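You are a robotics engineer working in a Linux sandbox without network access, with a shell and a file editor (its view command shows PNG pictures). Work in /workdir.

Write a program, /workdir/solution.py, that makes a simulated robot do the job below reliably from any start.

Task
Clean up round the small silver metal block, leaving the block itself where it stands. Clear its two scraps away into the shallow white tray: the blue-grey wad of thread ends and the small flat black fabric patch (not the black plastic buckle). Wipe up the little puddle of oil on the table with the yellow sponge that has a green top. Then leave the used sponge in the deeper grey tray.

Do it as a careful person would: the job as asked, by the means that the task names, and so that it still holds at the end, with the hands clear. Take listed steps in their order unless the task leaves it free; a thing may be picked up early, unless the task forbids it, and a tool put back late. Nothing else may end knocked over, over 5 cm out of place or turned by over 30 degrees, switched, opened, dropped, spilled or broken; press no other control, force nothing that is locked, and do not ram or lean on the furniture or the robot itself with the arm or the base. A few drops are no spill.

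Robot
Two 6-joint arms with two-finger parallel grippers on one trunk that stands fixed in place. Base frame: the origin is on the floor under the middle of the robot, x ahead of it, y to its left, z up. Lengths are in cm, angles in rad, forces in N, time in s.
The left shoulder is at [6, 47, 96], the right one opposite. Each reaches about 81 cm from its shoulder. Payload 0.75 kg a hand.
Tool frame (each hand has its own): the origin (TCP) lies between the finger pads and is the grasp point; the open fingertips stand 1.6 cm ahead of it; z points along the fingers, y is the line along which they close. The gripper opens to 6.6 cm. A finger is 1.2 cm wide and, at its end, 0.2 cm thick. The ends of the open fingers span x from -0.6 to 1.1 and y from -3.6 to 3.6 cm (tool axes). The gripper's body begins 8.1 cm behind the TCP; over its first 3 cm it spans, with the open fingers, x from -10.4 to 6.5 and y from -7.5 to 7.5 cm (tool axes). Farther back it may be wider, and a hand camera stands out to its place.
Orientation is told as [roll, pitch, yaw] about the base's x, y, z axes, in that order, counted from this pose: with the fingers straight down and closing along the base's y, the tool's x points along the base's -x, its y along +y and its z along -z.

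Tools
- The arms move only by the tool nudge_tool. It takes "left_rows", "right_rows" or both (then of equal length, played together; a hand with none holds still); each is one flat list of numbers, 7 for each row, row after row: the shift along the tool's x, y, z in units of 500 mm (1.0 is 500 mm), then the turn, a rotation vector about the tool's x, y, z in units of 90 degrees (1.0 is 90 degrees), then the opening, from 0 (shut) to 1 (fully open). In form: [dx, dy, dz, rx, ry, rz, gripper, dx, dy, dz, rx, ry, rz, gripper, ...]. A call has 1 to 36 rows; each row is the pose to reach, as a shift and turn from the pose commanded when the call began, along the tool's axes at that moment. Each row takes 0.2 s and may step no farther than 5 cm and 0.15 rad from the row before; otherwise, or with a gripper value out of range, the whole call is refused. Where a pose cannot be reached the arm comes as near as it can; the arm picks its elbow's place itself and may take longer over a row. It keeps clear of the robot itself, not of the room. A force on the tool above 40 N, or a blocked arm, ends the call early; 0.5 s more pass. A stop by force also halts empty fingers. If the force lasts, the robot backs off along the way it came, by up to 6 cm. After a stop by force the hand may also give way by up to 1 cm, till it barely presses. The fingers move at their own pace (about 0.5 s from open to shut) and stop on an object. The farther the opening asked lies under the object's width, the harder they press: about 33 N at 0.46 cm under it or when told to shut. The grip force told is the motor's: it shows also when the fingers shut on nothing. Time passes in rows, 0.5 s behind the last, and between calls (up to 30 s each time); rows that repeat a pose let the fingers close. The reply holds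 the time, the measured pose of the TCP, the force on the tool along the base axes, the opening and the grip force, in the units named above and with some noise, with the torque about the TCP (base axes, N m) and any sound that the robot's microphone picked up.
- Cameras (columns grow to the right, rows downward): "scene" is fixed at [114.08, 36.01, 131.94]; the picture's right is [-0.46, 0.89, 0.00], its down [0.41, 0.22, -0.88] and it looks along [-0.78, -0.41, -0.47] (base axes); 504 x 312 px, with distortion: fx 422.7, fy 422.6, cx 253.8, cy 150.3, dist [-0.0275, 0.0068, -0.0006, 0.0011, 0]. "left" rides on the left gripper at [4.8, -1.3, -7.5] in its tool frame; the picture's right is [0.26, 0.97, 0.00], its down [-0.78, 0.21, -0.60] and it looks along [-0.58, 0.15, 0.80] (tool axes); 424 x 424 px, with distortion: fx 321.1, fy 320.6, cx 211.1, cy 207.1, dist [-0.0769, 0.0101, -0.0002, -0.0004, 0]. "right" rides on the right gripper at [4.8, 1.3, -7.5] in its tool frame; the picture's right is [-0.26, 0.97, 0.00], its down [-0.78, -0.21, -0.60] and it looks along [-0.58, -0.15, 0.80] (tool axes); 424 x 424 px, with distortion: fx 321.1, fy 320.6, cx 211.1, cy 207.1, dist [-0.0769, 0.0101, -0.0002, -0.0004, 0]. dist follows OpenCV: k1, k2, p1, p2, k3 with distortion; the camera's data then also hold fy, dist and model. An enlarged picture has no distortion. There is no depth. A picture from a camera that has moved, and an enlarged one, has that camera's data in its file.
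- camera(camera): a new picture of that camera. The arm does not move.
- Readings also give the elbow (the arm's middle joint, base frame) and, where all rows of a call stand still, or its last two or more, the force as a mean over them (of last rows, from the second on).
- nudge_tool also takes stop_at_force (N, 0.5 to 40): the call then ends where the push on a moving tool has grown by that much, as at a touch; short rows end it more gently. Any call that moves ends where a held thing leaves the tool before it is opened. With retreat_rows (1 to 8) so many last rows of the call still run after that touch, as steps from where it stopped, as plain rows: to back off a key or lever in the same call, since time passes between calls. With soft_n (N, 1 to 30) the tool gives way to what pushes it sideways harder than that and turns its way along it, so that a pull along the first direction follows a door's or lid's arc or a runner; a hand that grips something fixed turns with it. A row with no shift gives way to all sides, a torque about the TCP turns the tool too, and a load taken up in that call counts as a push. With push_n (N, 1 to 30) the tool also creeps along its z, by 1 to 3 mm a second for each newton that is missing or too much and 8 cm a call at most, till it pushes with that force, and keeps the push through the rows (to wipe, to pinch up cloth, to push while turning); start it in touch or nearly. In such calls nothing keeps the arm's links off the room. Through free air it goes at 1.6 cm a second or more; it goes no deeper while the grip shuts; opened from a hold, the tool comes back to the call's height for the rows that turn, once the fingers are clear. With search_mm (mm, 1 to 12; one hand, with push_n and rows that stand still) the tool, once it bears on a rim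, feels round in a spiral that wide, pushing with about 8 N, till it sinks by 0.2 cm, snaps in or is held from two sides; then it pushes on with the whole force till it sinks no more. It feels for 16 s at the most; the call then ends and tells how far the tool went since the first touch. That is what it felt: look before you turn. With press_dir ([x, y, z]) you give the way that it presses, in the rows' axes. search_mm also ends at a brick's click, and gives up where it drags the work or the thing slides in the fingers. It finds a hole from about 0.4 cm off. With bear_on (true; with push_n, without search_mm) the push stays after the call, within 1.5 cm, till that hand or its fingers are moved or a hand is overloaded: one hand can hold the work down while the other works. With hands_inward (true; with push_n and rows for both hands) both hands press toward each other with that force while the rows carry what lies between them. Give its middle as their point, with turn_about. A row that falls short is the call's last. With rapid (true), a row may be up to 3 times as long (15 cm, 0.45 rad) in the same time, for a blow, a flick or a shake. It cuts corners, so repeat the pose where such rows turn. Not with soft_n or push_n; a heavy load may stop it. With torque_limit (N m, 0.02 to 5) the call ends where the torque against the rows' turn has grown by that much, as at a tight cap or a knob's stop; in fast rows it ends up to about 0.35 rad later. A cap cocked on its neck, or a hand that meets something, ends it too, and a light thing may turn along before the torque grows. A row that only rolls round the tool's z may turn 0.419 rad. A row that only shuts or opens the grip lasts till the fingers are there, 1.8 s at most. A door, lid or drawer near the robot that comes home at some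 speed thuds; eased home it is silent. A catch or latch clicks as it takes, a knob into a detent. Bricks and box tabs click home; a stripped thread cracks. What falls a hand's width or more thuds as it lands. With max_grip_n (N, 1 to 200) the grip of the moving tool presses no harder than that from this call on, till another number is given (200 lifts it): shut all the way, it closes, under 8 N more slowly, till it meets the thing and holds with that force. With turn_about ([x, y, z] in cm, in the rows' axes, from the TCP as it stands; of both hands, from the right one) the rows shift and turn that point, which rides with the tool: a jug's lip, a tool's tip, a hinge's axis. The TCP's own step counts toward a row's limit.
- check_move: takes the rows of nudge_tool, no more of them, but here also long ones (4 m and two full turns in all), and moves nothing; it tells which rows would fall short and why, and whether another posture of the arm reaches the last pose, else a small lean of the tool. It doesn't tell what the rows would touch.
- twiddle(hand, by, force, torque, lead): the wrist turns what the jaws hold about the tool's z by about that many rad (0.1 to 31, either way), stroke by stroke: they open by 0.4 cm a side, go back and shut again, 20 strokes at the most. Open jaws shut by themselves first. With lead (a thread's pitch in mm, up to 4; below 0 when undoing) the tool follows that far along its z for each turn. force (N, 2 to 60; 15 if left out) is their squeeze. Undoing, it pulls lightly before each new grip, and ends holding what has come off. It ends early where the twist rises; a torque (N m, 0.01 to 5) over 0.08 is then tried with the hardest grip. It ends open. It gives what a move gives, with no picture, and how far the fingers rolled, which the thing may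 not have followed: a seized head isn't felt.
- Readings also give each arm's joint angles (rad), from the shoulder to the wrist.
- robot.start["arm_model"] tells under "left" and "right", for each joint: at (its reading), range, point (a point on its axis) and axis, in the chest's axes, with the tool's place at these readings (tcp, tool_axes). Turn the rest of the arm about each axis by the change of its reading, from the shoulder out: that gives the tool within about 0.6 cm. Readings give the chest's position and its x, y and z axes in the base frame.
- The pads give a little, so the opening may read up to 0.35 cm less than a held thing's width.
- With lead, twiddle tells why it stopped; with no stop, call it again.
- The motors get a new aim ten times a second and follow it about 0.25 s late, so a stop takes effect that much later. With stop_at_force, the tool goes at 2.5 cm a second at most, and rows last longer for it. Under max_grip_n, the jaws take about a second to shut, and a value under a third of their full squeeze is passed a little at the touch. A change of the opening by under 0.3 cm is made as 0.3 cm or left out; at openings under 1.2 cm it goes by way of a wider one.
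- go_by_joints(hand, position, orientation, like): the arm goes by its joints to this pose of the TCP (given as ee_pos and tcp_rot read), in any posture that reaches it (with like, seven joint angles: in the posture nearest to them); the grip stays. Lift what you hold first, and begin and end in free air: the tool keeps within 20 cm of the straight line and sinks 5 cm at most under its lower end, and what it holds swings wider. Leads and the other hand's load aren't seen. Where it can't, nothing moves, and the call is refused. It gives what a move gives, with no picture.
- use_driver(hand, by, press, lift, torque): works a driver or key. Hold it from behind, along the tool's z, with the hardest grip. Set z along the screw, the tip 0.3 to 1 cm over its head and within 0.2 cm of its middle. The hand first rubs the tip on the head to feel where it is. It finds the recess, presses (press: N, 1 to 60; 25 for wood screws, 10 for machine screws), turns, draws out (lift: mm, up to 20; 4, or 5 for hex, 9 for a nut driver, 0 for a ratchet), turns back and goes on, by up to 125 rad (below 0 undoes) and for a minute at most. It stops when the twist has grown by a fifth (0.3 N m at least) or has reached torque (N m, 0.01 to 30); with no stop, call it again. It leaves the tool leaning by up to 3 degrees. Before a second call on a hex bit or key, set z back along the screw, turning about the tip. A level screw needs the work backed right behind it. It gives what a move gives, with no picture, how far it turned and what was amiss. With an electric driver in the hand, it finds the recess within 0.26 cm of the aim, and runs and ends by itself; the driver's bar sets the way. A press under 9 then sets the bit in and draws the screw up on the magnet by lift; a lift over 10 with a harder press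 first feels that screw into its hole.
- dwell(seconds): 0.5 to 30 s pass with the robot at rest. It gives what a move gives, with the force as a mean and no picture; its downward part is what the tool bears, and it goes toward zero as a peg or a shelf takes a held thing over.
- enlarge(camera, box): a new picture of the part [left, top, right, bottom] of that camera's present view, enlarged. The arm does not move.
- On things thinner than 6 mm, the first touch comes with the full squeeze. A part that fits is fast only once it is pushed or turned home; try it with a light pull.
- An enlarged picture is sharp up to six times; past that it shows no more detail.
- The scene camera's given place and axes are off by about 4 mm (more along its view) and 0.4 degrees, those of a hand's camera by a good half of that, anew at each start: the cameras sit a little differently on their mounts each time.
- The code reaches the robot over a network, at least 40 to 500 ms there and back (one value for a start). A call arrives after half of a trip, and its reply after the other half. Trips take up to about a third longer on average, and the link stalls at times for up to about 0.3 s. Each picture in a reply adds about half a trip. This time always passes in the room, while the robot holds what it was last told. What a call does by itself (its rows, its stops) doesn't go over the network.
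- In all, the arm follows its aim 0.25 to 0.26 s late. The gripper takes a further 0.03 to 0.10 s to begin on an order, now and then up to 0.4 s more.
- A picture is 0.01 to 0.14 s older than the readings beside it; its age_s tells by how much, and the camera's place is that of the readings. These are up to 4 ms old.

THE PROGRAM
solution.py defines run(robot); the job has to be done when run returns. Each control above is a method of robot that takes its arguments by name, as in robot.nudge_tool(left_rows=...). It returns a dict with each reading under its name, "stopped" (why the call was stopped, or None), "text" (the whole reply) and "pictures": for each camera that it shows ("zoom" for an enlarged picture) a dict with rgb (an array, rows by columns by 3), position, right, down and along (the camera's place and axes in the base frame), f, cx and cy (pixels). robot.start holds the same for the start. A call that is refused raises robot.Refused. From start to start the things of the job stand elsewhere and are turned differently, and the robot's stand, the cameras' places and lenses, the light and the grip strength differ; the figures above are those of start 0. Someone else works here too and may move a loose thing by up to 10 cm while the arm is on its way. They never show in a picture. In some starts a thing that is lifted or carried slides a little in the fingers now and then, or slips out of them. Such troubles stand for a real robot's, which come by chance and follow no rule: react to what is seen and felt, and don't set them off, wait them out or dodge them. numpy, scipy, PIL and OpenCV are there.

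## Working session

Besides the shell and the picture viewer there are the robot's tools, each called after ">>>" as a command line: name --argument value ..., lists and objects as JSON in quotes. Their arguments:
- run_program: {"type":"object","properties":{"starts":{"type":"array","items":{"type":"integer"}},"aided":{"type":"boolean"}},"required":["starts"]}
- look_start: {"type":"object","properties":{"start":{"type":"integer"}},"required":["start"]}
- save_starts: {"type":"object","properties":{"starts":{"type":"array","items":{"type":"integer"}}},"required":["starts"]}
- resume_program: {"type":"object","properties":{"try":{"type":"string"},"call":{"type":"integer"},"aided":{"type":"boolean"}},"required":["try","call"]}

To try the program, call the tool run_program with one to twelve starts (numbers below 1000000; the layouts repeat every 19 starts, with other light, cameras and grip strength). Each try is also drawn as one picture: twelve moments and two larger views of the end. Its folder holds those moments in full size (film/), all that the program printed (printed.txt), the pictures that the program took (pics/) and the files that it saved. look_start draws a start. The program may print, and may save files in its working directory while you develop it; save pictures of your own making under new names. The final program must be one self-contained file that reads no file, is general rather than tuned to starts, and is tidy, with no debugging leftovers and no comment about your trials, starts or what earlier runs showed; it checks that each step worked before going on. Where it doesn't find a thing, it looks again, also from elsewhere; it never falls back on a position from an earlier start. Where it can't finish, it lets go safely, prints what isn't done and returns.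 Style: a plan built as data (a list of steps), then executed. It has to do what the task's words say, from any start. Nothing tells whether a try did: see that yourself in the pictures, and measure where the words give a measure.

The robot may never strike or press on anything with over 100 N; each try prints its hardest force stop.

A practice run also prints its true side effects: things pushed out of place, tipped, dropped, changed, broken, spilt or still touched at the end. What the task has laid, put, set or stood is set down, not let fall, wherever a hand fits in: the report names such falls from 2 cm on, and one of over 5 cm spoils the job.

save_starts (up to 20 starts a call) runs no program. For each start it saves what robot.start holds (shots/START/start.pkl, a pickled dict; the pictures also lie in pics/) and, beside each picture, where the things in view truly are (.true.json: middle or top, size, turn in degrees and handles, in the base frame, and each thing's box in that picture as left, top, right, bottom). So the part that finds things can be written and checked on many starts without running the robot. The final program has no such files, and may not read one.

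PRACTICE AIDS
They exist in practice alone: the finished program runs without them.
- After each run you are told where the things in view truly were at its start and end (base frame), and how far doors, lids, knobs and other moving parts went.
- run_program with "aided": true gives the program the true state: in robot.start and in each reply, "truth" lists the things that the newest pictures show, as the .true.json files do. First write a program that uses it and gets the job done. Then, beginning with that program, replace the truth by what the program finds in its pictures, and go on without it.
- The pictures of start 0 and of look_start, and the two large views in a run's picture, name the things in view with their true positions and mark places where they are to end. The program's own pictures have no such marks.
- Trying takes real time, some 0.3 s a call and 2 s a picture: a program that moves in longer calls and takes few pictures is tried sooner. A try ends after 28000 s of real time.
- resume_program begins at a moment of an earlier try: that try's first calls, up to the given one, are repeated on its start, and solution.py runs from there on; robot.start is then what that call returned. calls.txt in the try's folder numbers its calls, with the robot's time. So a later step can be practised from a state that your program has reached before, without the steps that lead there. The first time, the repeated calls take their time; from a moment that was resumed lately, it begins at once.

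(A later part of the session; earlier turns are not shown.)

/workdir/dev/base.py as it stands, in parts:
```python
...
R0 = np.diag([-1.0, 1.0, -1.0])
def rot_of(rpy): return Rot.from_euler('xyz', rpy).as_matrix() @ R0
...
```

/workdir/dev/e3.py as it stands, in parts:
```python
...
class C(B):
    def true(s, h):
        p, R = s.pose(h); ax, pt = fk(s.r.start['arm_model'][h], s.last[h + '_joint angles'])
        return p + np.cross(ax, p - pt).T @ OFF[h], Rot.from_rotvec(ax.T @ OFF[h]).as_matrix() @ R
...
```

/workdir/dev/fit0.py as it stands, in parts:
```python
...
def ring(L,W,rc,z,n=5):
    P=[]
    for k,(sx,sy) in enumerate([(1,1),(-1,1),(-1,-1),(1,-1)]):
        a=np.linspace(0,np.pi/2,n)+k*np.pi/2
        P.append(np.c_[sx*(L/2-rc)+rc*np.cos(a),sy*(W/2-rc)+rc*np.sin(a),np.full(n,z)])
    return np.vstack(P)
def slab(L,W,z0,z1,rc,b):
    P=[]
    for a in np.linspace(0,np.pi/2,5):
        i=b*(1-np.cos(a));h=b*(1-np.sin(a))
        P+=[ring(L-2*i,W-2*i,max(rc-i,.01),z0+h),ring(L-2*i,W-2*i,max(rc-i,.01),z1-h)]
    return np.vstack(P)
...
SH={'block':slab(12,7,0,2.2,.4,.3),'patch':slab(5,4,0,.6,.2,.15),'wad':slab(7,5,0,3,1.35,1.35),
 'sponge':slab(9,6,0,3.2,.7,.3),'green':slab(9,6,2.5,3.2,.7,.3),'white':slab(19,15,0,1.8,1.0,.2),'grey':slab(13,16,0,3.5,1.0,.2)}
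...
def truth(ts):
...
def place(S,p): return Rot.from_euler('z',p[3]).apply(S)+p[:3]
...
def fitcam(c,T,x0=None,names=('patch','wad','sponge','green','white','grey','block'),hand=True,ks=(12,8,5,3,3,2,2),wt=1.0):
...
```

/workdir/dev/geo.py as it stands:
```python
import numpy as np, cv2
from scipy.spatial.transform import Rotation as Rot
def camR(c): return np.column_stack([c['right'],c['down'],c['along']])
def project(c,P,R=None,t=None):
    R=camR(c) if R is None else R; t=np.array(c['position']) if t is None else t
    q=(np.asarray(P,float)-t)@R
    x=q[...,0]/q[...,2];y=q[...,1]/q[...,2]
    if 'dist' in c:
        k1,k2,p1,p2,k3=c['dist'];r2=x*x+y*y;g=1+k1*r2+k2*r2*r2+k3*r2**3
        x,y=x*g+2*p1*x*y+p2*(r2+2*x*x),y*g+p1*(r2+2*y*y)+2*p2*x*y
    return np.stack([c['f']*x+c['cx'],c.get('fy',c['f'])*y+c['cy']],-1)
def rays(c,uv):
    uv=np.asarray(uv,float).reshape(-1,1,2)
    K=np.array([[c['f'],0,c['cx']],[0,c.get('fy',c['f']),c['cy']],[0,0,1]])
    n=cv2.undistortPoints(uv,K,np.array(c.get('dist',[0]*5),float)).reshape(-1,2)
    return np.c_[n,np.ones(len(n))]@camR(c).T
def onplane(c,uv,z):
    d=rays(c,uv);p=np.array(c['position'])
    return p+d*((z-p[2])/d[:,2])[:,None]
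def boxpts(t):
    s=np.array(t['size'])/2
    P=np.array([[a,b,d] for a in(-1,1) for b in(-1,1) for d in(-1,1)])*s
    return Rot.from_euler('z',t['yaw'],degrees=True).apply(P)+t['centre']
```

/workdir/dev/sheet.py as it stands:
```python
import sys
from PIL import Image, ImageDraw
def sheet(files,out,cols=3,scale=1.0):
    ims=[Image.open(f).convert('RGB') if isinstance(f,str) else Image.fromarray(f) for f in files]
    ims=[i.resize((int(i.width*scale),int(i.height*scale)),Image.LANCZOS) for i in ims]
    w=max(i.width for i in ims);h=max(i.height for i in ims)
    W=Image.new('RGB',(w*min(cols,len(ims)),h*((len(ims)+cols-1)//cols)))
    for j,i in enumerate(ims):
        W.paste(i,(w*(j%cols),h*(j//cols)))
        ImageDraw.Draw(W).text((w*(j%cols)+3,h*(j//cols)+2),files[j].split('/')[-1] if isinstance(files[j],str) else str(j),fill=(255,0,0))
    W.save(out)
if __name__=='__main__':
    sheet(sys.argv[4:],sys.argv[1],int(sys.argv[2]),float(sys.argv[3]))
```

```bash
cd /workdir; head -42 runs/004_start7/printed.txt | cut -c1-230; python3 - <<'EOF'
import pickle
L=pickle.load(open('/workdir/runs/004_start7/log.pkl','rb'))
for i,(n,k,o) in enumerate(L[:46]):
    if 'right_ee_pos' in o: print(i,o['right_joint angles'],end='; ')
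EOF
P=runs/004_start7/pics; python3 dev/sheet.py pics/a.png 4 0.9 $(ls $P/*.png | tail -n +4|head -12)
```

```text
1 to [55, -9, 96] [54.72 -9.1  95.93] F [-14.2, -15.1, -0.7] w 6.6 0.1 None []
4 to [63.5, -9, 88] [63.42 -9.16 86.99] F [17.0, 17.1, -0.8] w 6.6 0.0 None []
5 to [64, -9, 86] [63.93 -8.92 87.37] F [-20.5, -16.9, 2.3] w 6.6 0.1 None []
8 to [64, -9, 84.6] [64.03 -9.11 84.23] F [10.2, 8.8, 0.2] w 6.6 0.1 None []
    [{'name': 'wad of thread ends', 'centre': [64.8, -9.0, 83.7], 'yaw': 0.0, 'tilt': 0, 'foot_top_z': [82.2, 85.2]}]
11 shut [64.   -9.13 84.15] F [3.4, 1.9, -0.5] w 2.81 7.5 None []
    [{'name': 'wad of thread ends', 'centre': [64.7, -9.0, 83.7], 'corners': [[68.0, -7.2, 83.8], [61.5, -7.4, 83.7], [61.5, -10.7, 83.7], [68.0, -10.9, 83.8]], 'top_z': 85.2}]
14 to [62, -9, 91] [61.99 -9.04 89.13] F [22.5, 21.5, -3.4] w 2.5 9.5 None []
    [{'name': 'wad of thread ends', 'centre': [62.7, -9.0, 88.6], 'corners': [[65.9, -7.2, 88.6], [59.4, -7.4, 88.7], [59.4, -10.6, 88.3], [66.0, -10.9, 88.7]], 'top_z': 90.1}]
18 to [50, -25, 89] [ 50.05 -25.06  89.59] F [8.1, 1.3, -4.0] w 2.49 9.9 None []
    [{'name': 'wad of thread ends', 'centre': [50.6, -24.2, 89.0], 'corners': [[52.4, -20.9, 89.2], [47.0, -24.5, 89.0], [48.8, -27.3, 88.9], [54.4, -24.0, 89.1]], 'top_z': 90.6}]
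22 to [50, -25, 84] [ 50.03 -24.92  84.05] F [1.7, 1.5, 3.0] w 2.49 9.8 None []
23 down [ 49.92 -24.99  83.66] F [1.6, 1.8, 5.6] w 2.49 9.7 None []
24 down [ 49.9  -24.98  83.26] F [2.0, 1.7, 6.6] w 2.49 9.1 None []
25 down [ 49.88 -24.99  82.88] F [0.4, -0.6, 6.1] w 2.49 9.5 None []
26 down [ 49.86 -24.96  82.62] F [0.9, 0.0, 6.4] w 2.49 9.8 None []
27 down [ 49.85 -24.97  82.33] F [2.6, 1.0, 5.4] w 2.49 9.6 None []
28 down [ 49.82 -24.95  81.96] F [0.2, 1.9, 6.6] w 2.5 10.0 None []
29 down [ 49.83 -24.92  81.8 ] F [0.9, -0.5, 6.6] w 2.5 9.8 None []
30 down [ 49.93 -24.85  81.71] F [-1.7, -1.3, 9.0] w 2.5 10.2 None []
    [{'name': 'wad of thread ends', 'centre': [51.1, -24.0, 81.8], 'corners': [[52.9, -20.7, 81.9], [47.4, -24.3, 81.7], [49.1, -27.0, 81.6], [54.8, -23.8, 81.9]], 'top_z': 83.3}]
33 open [ 49.94 -24.84  81.71] F [-1.1, -0.2, 8.6] w 6.09 0.0 None []
34 to [49, -25.5, 91] [ 48.74 -25.33  85.8 ] F [8.5, 4.5, -6.3] w 6.09 0.1 None ["row 3 (row 3: the arm can't take that pose from this posture; short by 0.7 cm and 0.0 rad)"]
    [{'name': 'wad of thread ends', 'centre': [51.0, -24.3, 81.9], 'corners': [[53.0, -21.0, 81.9], [47.2, -24.6, 81.9], [49.1, -27.7, 81.9], [54.9, -24.0, 81.9]], 'top_z': 83.3}]
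37 to [57, -9, 90] [ 48.7  -25.26  85.82] F [-0.3, -2.0, -1.4] w 5.49 0.1 None ["row 1 (row 1: the arm can't take that pose from this posture; short by 2.3 cm and 0.07 rad)"]
40 to [58, -9, 86] [ 49.17 -24.64  86.49] F [-5.6, -4.8, 3.0] w 5.49 0.0 None ["row 1 (row 1: the arm can't take that pose from this posture; short by 2.4 cm and 0.07 rad)"]
    [{'name': 'hook patch', 'centre': [58.2, -9.1, 82.5], 'yaw': 0.0, 'tilt': 0, 'foot_top_z': [82.2, 82.8]}]
45 to [58, -9, 85] [ 49.39 -24.35  86.8 ] F [-8.0, -6.1, 6.4] w 5.49 0.1 None ["row 1 (row 1: the arm can't take that pose from this posture; short by 3.0 cm and 0.087 rad)"]
46 down [ 49.42 -24.25  86.68] F [-8.7, -5.0, 6.1] w 5.49 0.0 None []
47 down [ 49.4  -24.26  86.46] F [-9.9, -5.1, 4.9] w 5.49 0.0 None []
48 down [ 49.45 -24.26  86.28] F [-9.4, -4.2, 5.0] w 5.49 0.1 None []
49 down [ 49.49 -24.25  86.13] F [-9.1, -5.4, 4.9] w 5.49 0.1 None []
50 down [ 49.59 -24.24  85.9 ] F [-8.7, -4.5, 5.0] w 5.49 0.0 None []
51 down [ 49.55 -24.27  85.59] F [-8.6, -3.7, 5.2] w 5.49 0.1 None []
52 down [ 49.59 -24.27  85.43] F [-9.1, -2.6, 6.2] w 5.49 0.1 None []
    [{'name': 'hook patch', 'centre': [58.2, -9.1, 82.5], 'yaw': 0.0, 'tilt': 0, 'foot_top_z': [82.2, 82.8]}]
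55 shut [ 49.77 -24.3   85.43] F [-4.9, -2.9, 2.6] w 0.0 15.9 None []
    [{'name': 'hook patch', 'centre': [58.2, -9.1, 82.5], 'yaw': 0.0, 'tilt': 0, 'foot_top_z': [82.2, 82.8]}]
58 to [56, -9, 91] [ 49.79 -24.09  85.45] F [-8.4, -6.4, 5.8] w 0.0 15.5 None ['row 1 (row 1: joint 4 at its end (1 is at the shoulder); short by 2.5 cm and 0.07 rad)']
    [{'name': 'hook patch', 'centre': [58.2, -9.1, 82.5], 'yaw': 0.0, 'tilt': 0, 'foot_top_z': [82.2, 82.8]}]
62 to [46, -32, 89] [ 49.85 -24.04  85.49] F [-0.9, -1.1, 0.2] w 0.0 15.7 None ['row 1 (row 1: joint 4 at its end (1 is at the shoulder); short by 1.8 cm and 0.105 rad)']
64 to [46, -32, 83.5] [ 46.08 -31.95  83.6 ] F [11.3, 7.4, 0.5] w 0.0 15.8 None []
0 [0.866, 0.072, 0.0, 1.302, 0.0, 1.78, 0.864]; 1 [0.833, 0.613, 0.0, 1.183, -0.712, 0.89, 1.192]; 2 [0.723, 0.986, 0.0, 0.763, -0.649, 0.848, 1.065]; 3 [0.721, 0.986, 0.0, 0.773, -0.651, 0.845, 1.066]; 4 [0.721, 0.988, 0.0, 0.787, -0.654, 0.845, 1.068]; 5 [0.719, 0.997, 0.0, 0.766, -0.663, 0.833, 1.079]; 6 [0.714, 1.042, 0.0, 0.764, -0.684, 0.798, 1.112]; 7 [0.714, 1.044, 0.0, 0.77, -0.686, 0.794, 1.11]; 8 [0.714, 1.044, 0.0, 0.775, -0.682, 0.794, 1.11]; 11 [0.716, 1.044, 0.0, 0.777, -0.682, 0.796, 1.112]; 14 [0.74, 0.92, 0.0, 0.841, -0.651, 0.876, 1.066]; 17 [0.442, 0.23, 0.0, 2.072, 1.194, 0.096, -1.201]; 18 [0.442, 0.23, 0.0, 2.079, 1.056, 0.056, -1.061]; 21 [0.438, 0.354, 0.0, 2.1, 2.747, 0.124, -2.768]; 22 [0.445, 0.372, 0.0, 2.105, 2.761, 0.131, -2.763]; 23 [0.445, 0.379, 0.0, 2.107, 2.777, 0.133, -2.777]; 24 [0.447, 0.391, 0.0, 2.108, 2.812, 0.141, -2.81]; 25 [0.447, 0.4, 0.0, 2.108, 2.822, 0.15, -2.822]; 26 [0.447, 0.407, 0.0, 2.108, 2.838, 0.157, -2.84]; 27 [0.447, 0.415, 0.0, 2.11, 2.862, 0.169, -2.862]; 28 [0.449, 0.426, 0.0, 2.112, 2.887, 0.182, -2.887]; 29 [0.449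, 0.431, 0.0, 2.112, 2.894, 0.188, -2.894]; 30 [0.449, 0.436, 0.0, 2.112, 2.906, 0.201, -2.908]; 33 [0.449, 0.436, 0.0, 2.112, 2.906, 0.202, -2.913]; 34 [0.443, 0.293, 0.0, 2.119, 1.806, 0.061, -1.803]; 37 [0.45, 0.291, 0.0, 2.115, 1.613, 0.044, -1.604]; 38 [0.452, 0.291, 0.0, 2.108, 1.564, 0.044, -1.552]; 39 [0.457, 0.291, 0.0, 2.1, 1.508, 0.038, -1.485]; 40 [0.464, 0.291, 0.0, 2.093, 1.468, 0.028, -1.435]; 43 [0.466, 0.291, 0.0, 2.091, 1.431, 0.026, -1.398]; 44 [0.471, 0.291, 0.0, 2.086, 1.429, 0.016, -1.388]; 45 [0.473, 0.291, 0.0, 2.084, 1.429, 0.016, -1.386]; 
```

View /workdir/pics/a.png

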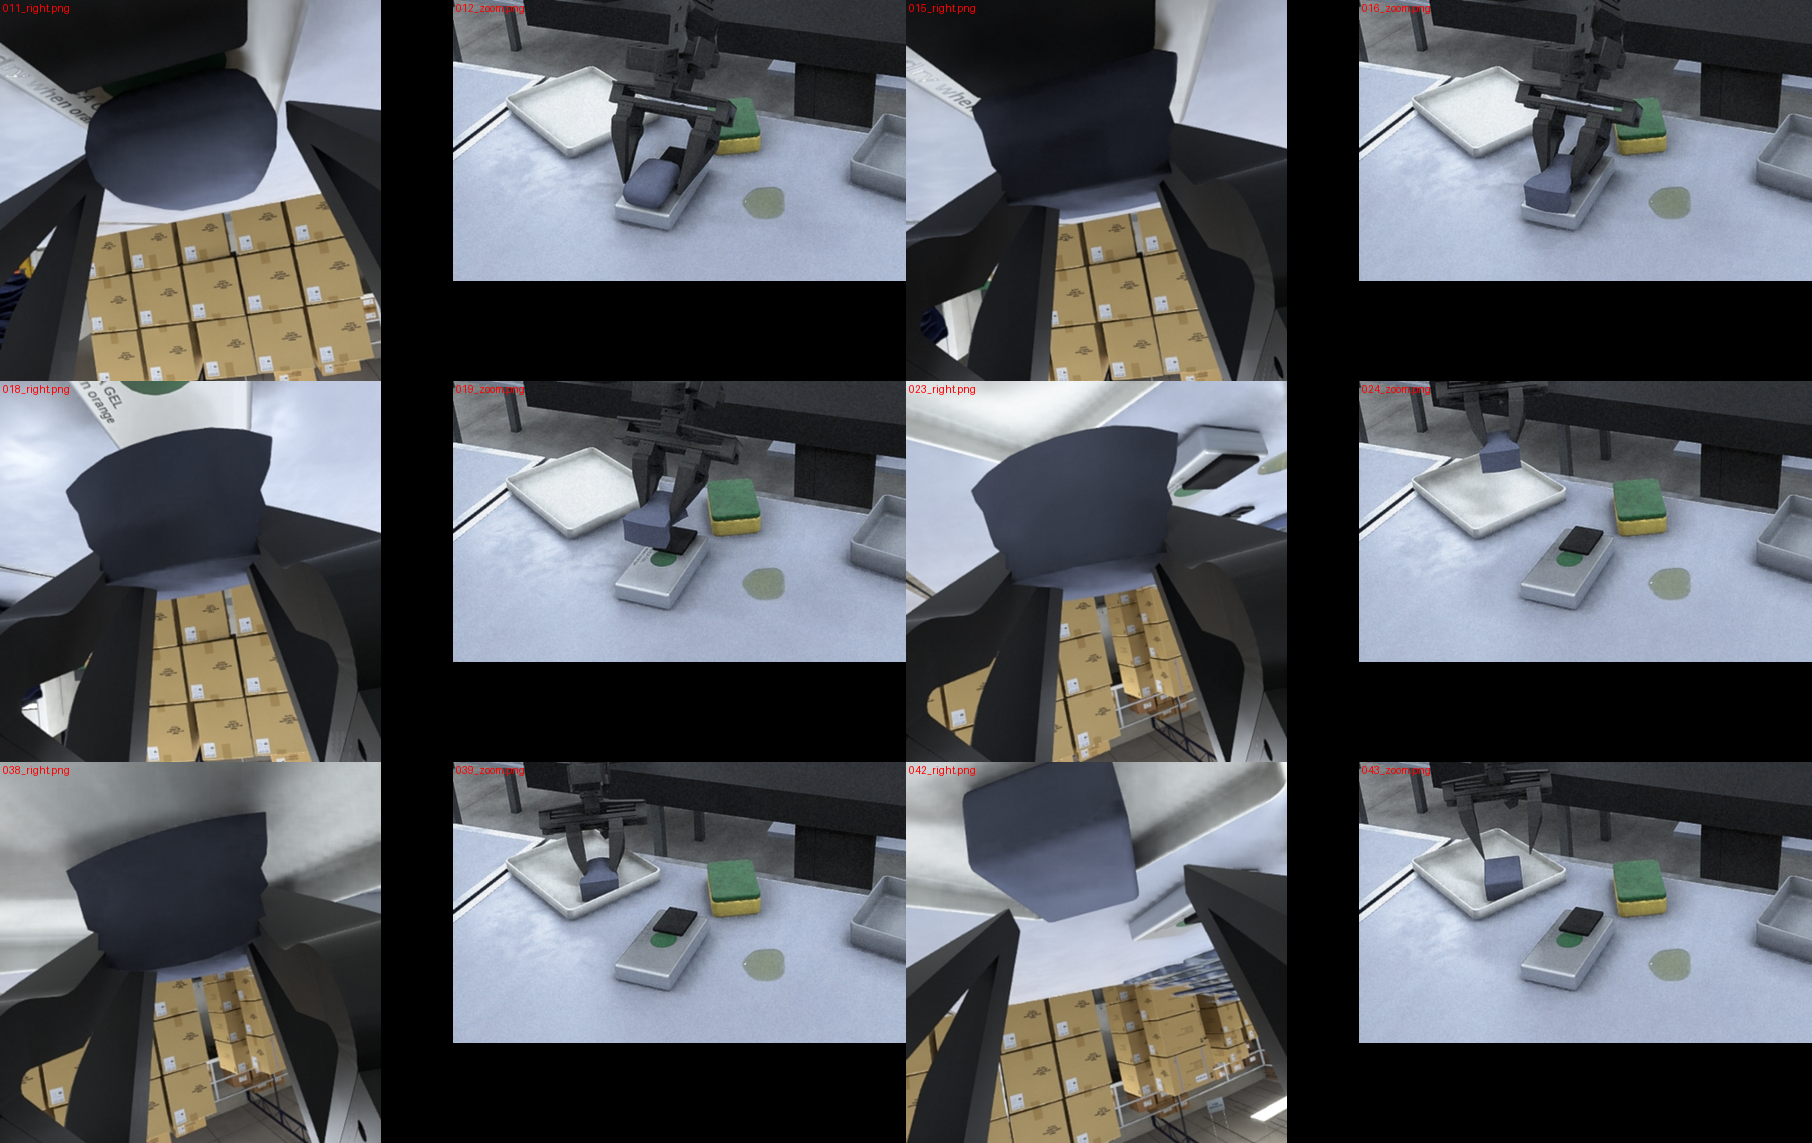

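```bash
cd /workdir
cat > dev/t8.py <<'EOF'
from fit0 import *
from base import rot_of,R0
def ik(p,R,h):
    w=p-20*R[:,2]-[6,47 if h=='left' else -47,96];phi=np.arctan2(w[1],w[0]);r=np.hypot(*w[:2]);d=np.linalg.norm(w);e=np.arctan2(r,w[2])
    a=e-np.arccos(np.clip((30.594**2+d*d-900)/(2*30.594*d),-1,1));b=e+np.arccos(np.clip((900+d*d-30.594**2)/(60*d),-1,1))
    E=Rot.from_matrix(Rot.from_euler('ZY',[phi,b]).as_matrix().T@R).as_euler('ZYZ')
    return np.r_[phi,a,b-a,E]
if __name__=='__main__':
  np.set_printoptions(precision=0)
  for run,h,top in (('003_start7','right',40),('004_start7','right',15)):
    L=pickle.load(open(f'runs/{run}/log.pkl','rb'));p=np.array(L[0][2][h+'_ee_pos']);R=rot_of(L[0][2][h+'_tcp_rot']);qp=qcp=ik(p,R,h);print(qp*1000,L[0][2][h+'_joint angles'])
    for n,kw,o in L[1:top]:
        if h+'_rows' not in kw:continue
        r=np.array(kw[h+'_rows'][-7:]);p=p+R@r[:3]*50;R=R@Rot.from_rotvec(r[3:6]*np.pi/2).as_matrix()
        qc=ik(p,R,h);q=ik(np.array(o[h+'_ee_pos']),rot_of(o[h+'_tcp_rot']),h)
        print('dcmd',(qc-qcp)*1000,'dq',(q-qp)*1000,'lag',(qc-q)*1000);qp=q;qcp=qc
EOF
python3 dev/t8.py | tr -d '.' | tr -s ' ' | column -t
```

```text
bash: column: command not found
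```

```bash
cd /workdir; python3 dev/t8.py | tr -d '.' | tr -s ' '
```

```text
[ 866 266 1105 1 1780 864] [0866, 0072, 00, 1302, 00, 178, 0864]
dcmd [-194 189 -41 -1 -158 -193] dq [-197 182 -35 -0 -154 -193] lag [ 2 7 -5 -0 -5 0]
dcmd [ 2 8 -5 -0 -4 0] dq [-1 7 -4 1 -4 -1] lag [ 6 8 -7 -2 -5 1]
dcmd [ 47 276 -269 -1 -8 44] dq [ 47 271 -261 -2 -16 40] lag [ 5 14 -14 -2 2 6]
dcmd [ 0 2 -0 0 3 5] dq [ 1 6 -7 2 5 8] lag [ 4 10 -8 -3 0 3]
dcmd [ -1 -3 7 -2 -2 -527] dq [ 2 3 -2 -2 -2 -520] lag [ 1 4 1 -3 0 -3]
dcmd [-3 -6 8 0 -0 -6] dq [ -2 1 0 3 3 -11] lag [ 1 -3 8 -5 -3 1]
dcmd [ -1 -7 8 -3 -3 1052] dq [ 0 1 7 -6 -2 1045] lag [ -0 -11 9 -2 -4 8]
dcmd [-1 -8 1 3 -1 7] dq [-0 0 -1 3 1 15] lag [ -1 -20 10 -2 -6 0]
dcmd [ -8 24 156 -118 -321 -512] dq [ -7 1 158 -116 -318 -509] lag [ -1 3 9 -4 -10 -3]
dcmd [-0 22 -0 -2 -4 -4] dq [-2 16 5 -0 -9 -9] lag [-0 10 4 -6 -6 1]
dcmd [ 84 128 -165 -217 -121 150] dq [ 83 130 -156 -217 -119 148] lag [ 1 7 -5 -6 -8 4]
dcmd [ 2 -2 -9 -0 -3 2] dq [ 1 1 -14 1 -3 2] lag [ 2 4 -1 -7 -9 4]
dcmd [ 0 24 81 -189 -197 130] dq [ 1 25 71 -187 -199 128] lag [ 1 3 9 -9 -7 5]
dcmd [-0 -2 13 -0 -0 0] dq [ 0 1 16 -4 -5 7] lag [ 0 0 5 -5 -2 -2]
dcmd [-14 68 1 -21 -68 28] dq [-11 64 6 -20 -64 28] lag [-3 5 1 -6 -6 -2]
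dcmd [-3 5 -5 -1 -3 -0] dq [-4 7 -3 -1 -1 1] lag [-2 3 -0 -6 -8 -3]
dcmd [ 9 -18 37 -227 -91 168] dq [ 4 3 27 -223 -95 159] lag [ 3 -18 10 -11 -5 7]
dcmd [ 5 -21 10 -3 4 7] dq [ 8 -1 7 -7 2 12] lag [ 0 -39 13 -7 -2 3]
dcmd [ -41 82 -156 57 19 -96] dq [ -37 36 -133 56 17 -93] lag [ -4 7 -10 -5 -0 -1]
dcmd [ -4 48 -26 1 4 -4] dq [ -2 58 -44 3 13 -3] lag [-6 -3 7 -7 -9 -1]
dcmd [ -48 -301 370 552 -174 -843] dq [ -49 -269 374 542 -185 -835] lag [ -5 -35 3 2 2 -9]
dcmd [ 1 -33 -2 4 8 0] dq [ -0 -35 1 5 17 -8] lag [ -3 -33 -1 0 -7 -1]
dcmd [ 107 153 -273 -445 509 1073] dq [ 103 115 -268 -443 500 1071] lag [ 1 5 -6 -3 2 1]
dcmd [ 3 38 -6 3 7 -3] dq [ 1 37 -9 5 8 -4] lag [ 2 7 -3 -4 2 1]
[ 866 266 1105 1 1780 864] [0866, 0072, 00, 1302, 00, 178, 0864]
dcmd [ -35 546 -117 -729 -902 341] dq [ -33 541 -114 -715 -892 330] lag [ -2 5 -3 -14 -9 12]
dcmd [-111 364 -410 65 -40 -129] dq [-110 372 -422 63 -40 -127] lag [ -3 -3 9 -12 -9 9]
dcmd [ -0 -11 22 -6 -4 6] dq [-1 2 9 -3 -3 5] lag [ -3 -17 22 -15 -10 10]
dcmd [ 0 -14 12 -2 -1 1] dq [-1 0 13 -1 1 -1] lag [ -2 -31 21 -16 -12 12]
dcmd [ -5 31 -22 -13 -24 16] dq [ -2 8 -18 -11 -15 12] lag [ -4 -8 17 -18 -21 17]
dcmd [ -3 45 1 -19 -30 28] dq [ -4 46 -2 -22 -33 34] lag [ -3 -9 20 -15 -17 11]
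dcmd [ 2 -3 6 4 3 -6] dq [-0 1 5 -1 -4 -2] lag [ -1 -13 21 -9 -10 7]
dcmd [ 2 -4 2 5 7 -4] dq [-0 -1 8 1 -2 1] lag [ 1 -16 15 -5 -2 2]
dcmd [0 0 0 0 0 0] dq [-0 1 -1 5 2 -5] lag [ 2 -17 16 -11 -4 7]
dcmd [ 26 -158 78 28 76 -35] dq [ 25 -124 66 31 83 -44] lag [ 3 -51 29 -14 -11 15]
```

```bash
cd /workdir; python3 - <<'EOF'
import pickle
L=pickle.load(open('/workdir/runs/004_start7/log.pkl','rb'))
prev=None
for i,(n,k,o) in enumerate(L):
    for t in o.get('truth',[]):
        if t['name']=='sponge' and t!=prev: print(i,t);prev=t
print(L[11][2]['text'])
EOF
P=runs/004_start7/pics; python3 dev/sheet.py pics/a.png 2 1.6 $(ls $P/*.png | tail -n 2)
```

```text
0 {'name': 'sponge', 'centre': [47.4, -5.4, 81.6], 'corners': [[50.1, -0.7, 81.7], [42.1, -4.7, 82.9], [44.7, -10.1, 80.3], [52.7, -6.1, 80.3]], 'top_z': 83.2}
11 {'name': 'sponge', 'centre': [47.4, -5.4, 81.6], 'size': [9.5, 6.5, 3.2], 'yaw': -154.0, 'tilt': 0, 'foot_top_z': [80.0, 83.2]}
time_s: 19.1
left_ee_pos: [33.28, 12.06, 102.1]
left_tcp_rot: [0.012, 0.007, -0.002]
left_wrist_force: [0.2, -0.2, -0.6]
left_mean force: [-0.22, 0.45, -0.39]
left_ft_torque: [-0.12, 0.0, 0.0]
left_grip_width: 6.6
left_gripper_force: 0.0
left_joint angles: [0.909, 0.304, 0.0, 1.295, -0.002, 1.559, 0.906]
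left_elbow: [15.0, 35.49, 122.89]
right_ee_pos: [63.9, -8.71, 84.39]
right_tcp_rot: [0.061, -0.78, -0.064]
right_wrist_force: [3.4, 1.9, -0.5]
right_mean force: [3.65, 2.4, 0.02]
right_ft_torque: [0.22, -0.12, 0.21]
right_grip_width: 2.81
right_gripper_force: 7.5
right_joint angles: [0.716, 1.044, 0.0, 0.777, -0.682, 0.796, 1.112]
right_elbow: [27.8, -27.99, 106.01]
right joints allow a turn about the tool's z of: [1.92, -4.189]
chest position: [0.03, -0.0, 95.99]
chest axes: [[1.0, 0.0, 0.0], [0.0, 1.0, 0.0], [0.0, 0.0, 1.0]]
```

View /workdir/pics/a.png

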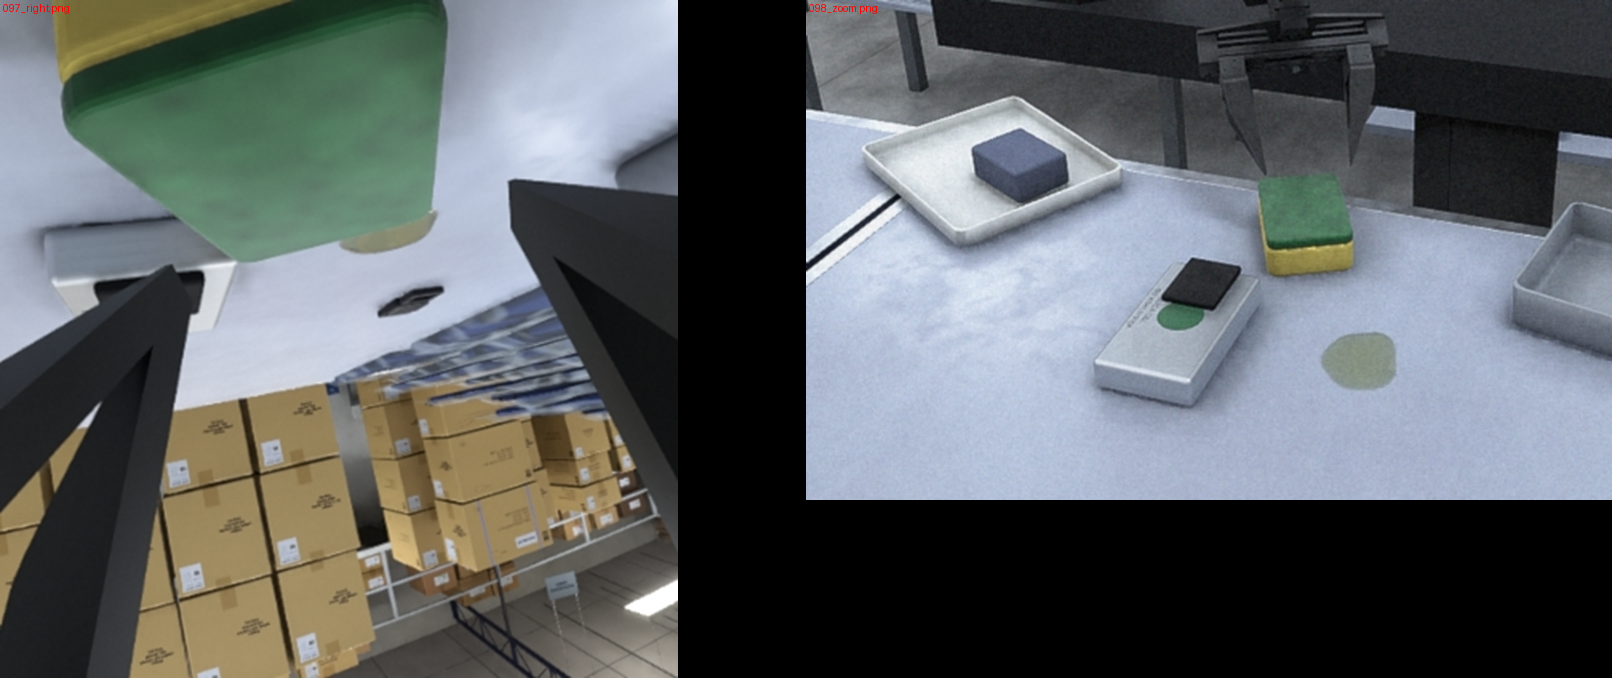

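>>> save_starts --starts '[19,20,21,22,23,24,25,26,27,28,29,30,31,32,33,34,35,36,37,38]'

```text
shots/19: start.pkl, pics/000_scene.true.json, pics/000_right.true.json, pics/000_left.true.json
shots/20: start.pkl, pics/000_scene.true.json, pics/000_right.true.json, pics/000_left.true.json
shots/21: start.pkl, pics/000_scene.true.json, pics/000_right.true.json, pics/000_left.true.json
shots/22: start.pkl, pics/000_scene.true.json, pics/000_right.true.json, pics/000_left.true.json
shots/23: start.pkl, pics/000_scene.true.json, pics/000_right.true.json, pics/000_left.true.json
shots/24: start.pkl, pics/000_scene.true.json, pics/000_right.true.json, pics/000_left.true.json
shots/25: start.pkl, pics/000_scene.true.json, pics/000_right.true.json, pics/000_left.true.json
shots/26: start.pkl, pics/000_scene.true.json, pics/000_right.true.json, pics/000_left.true.json
shots/27: start.pkl, pics/000_scene.true.json, pics/000_right.true.json, pics/000_left.true.json
shots/28: start.pkl, pics/000_scene.true.json, pics/000_right.true.json, pics/000_left.true.json
shots/29: start.pkl, pics/000_scene.true.json, pics/000_right.true.json, pics/000_left.true.json
shots/30: start.pkl, pics/000_scene.true.json, pics/000_right.true.json, pics/000_left.true.json
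shots/31: start.pkl, pics/000_scene.true.json, pics/000_right.true.json, pics/000_left.true.json
shots/32: start.pkl, pics/000_scene.true.json, pics/000_right.true.json, pics/000_left.true.json
shots/33: start.pkl, pics/000_scene.true.json, pics/000_right.true.json, pics/000_left.true.json
shots/34: start.pkl, pics/000_scene.true.json, pics/000_right.true.json, pics/000_left.true.json
shots/35: start.pkl, pics/000_scene.true.json, pics/000_right.true.json, pics/000_left.true.json
shots/36: start.pkl, pics/000_scene.true.json, pics/000_right.true.json, pics/000_left.true.json
shots/37: start.pkl, pics/000_scene.true.json, pics/000_right.true.json, pics/000_left.true.json
shots/38: start.pkl, pics/000_scene.true.json, pics/000_right.true.json, pics/000_left.true.json
```

```bash
cd /workdir
cat > dev/t9.py <<'EOF'
from fit0 import *
import json
SH['sponge']=slab(9.5,6.5,0,3.2,.8,.2);SH['green']=slab(9.5,6.5,2.3,3.2,.8,.2)
SH['floorw']=ring(17,13,1,1.8);SH['floorg']=ring(11.5,14.5,1,3.5)
S={}
for i in range(39):
    d=pickle.load(open(f'shots/{i}/start.pkl','rb'));c=d['pictures']['scene']
    T=truth(sum([json.load(open(f'shots/{i}/pics/000_{k}.true.json'))['things'] for k in('scene','left','right')],[]))
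    T.setdefault('block',T['wad']-[2.8,0,2.2,0]);T.setdefault('patch',T['wad']-[6.3,0,0,0])
    x,info=fitcam(c,T,hand=False,ks=(6,4,3,2),wt=5)
    R=Rot.from_rotvec(x[:3]).as_matrix()@camR(c);t=c['position']+x[3:];H,W=c['rgb'].shape[:2]
    lab=np.zeros((H,W),np.uint8);names=['none','table','white','grey','block','patch','wad','sponge','green','oil']
    def fill(P,k): cv2.fillConvexPoly(lab,cv2.convexHull(project(c,P,R,t).astype(np.float32)).round().astype(int),k)
    fill(np.array([[x,y,80] for x in(42,72) for y in(-40,35)]),1)
    fill(ring(3.2,2.6,1.2,80)+[60,T['wad'][1]+12,0],9)
    for k,n in enumerate(names):
        if n in T: fill(place(SH[n],T[n]),k)
    f=np.log(cv2.GaussianBlur(c['rgb'].astype(np.float32),(0,0),.7)+8);F=np.dstack([f.mean(2),f[...,0]-f[...,1],f[...,2]-f[...,1]])
    ref=np.median(F[lab==1],0);S.setdefault('ref',[]).append(np.r_[ref,ref,ref])
    for k,n in enumerate(names):
        m=cv2.erode((lab==k).astype(np.uint8),np.ones((3,3)))>0
        if k and m.sum()>5: S.setdefault(n,[]).append(np.percentile(F[m]-ref,[15,50,85],axis=0).T.ravel())
for n,v in S.items():
    v=np.array(v);print(n,len(v),'mean',v.mean(0),'sd of medians',v.std(0)[1::3])
EOF
python3 dev/t9.py
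```

```text
ref 39 mean [ 5.36 -0.05  0.08  5.36 -0.05  0.08  5.36 -0.05  0.08] sd of medians [0.03 0.03 0.03]
table 39 mean [-0.09  0.    0.05 -0.01 -0.    0.01 -0.02  0.    0.01] sd of medians [0. 0. 0.]
white 29 mean [-0.09  0.15  0.19  0.02  0.04  0.04 -0.09 -0.08 -0.08] sd of medians [0.05 0.01 0.01]
grey 39 mean [-0.64 -0.42 -0.18 -0.01 -0.    0.01 -0.03 -0.02 -0.  ] sd of medians [0.07 0.   0.01]
block 39 mean [-0.47 -0.39 -0.17 -0.02 -0.01  0.01 -0.04 -0.    0.02] sd of medians [0.03 0.   0.01]
patch 39 mean [-1.42 -1.29 -1.1  -0.01  0.01  0.03 -0.04 -0.03 -0.01] sd of medians [0.14 0.01 0.02]
wad 39 mean [-0.91 -0.57 -0.43 -0.03 -0.02 -0.02  0.08  0.1   0.11] sd of medians [0.06 0.   0.01]
sponge 39 mean [-0.58 -0.52 -0.45  0.11  0.12  0.13 -0.69 -0.65 -0.49] sd of medians [0.04 0.01 0.03]
green 39 mean [-0.8  -0.52 -0.48 -0.29 -0.25 -0.21 -0.39 -0.29 -0.26] sd of medians [0.06 0.04 0.04]
oil 39 mean [-0.3  -0.29 -0.26 -0.01 -0.01 -0.   -0.23 -0.22 -0.21] sd of medians [0.03 0.01 0.01]
```

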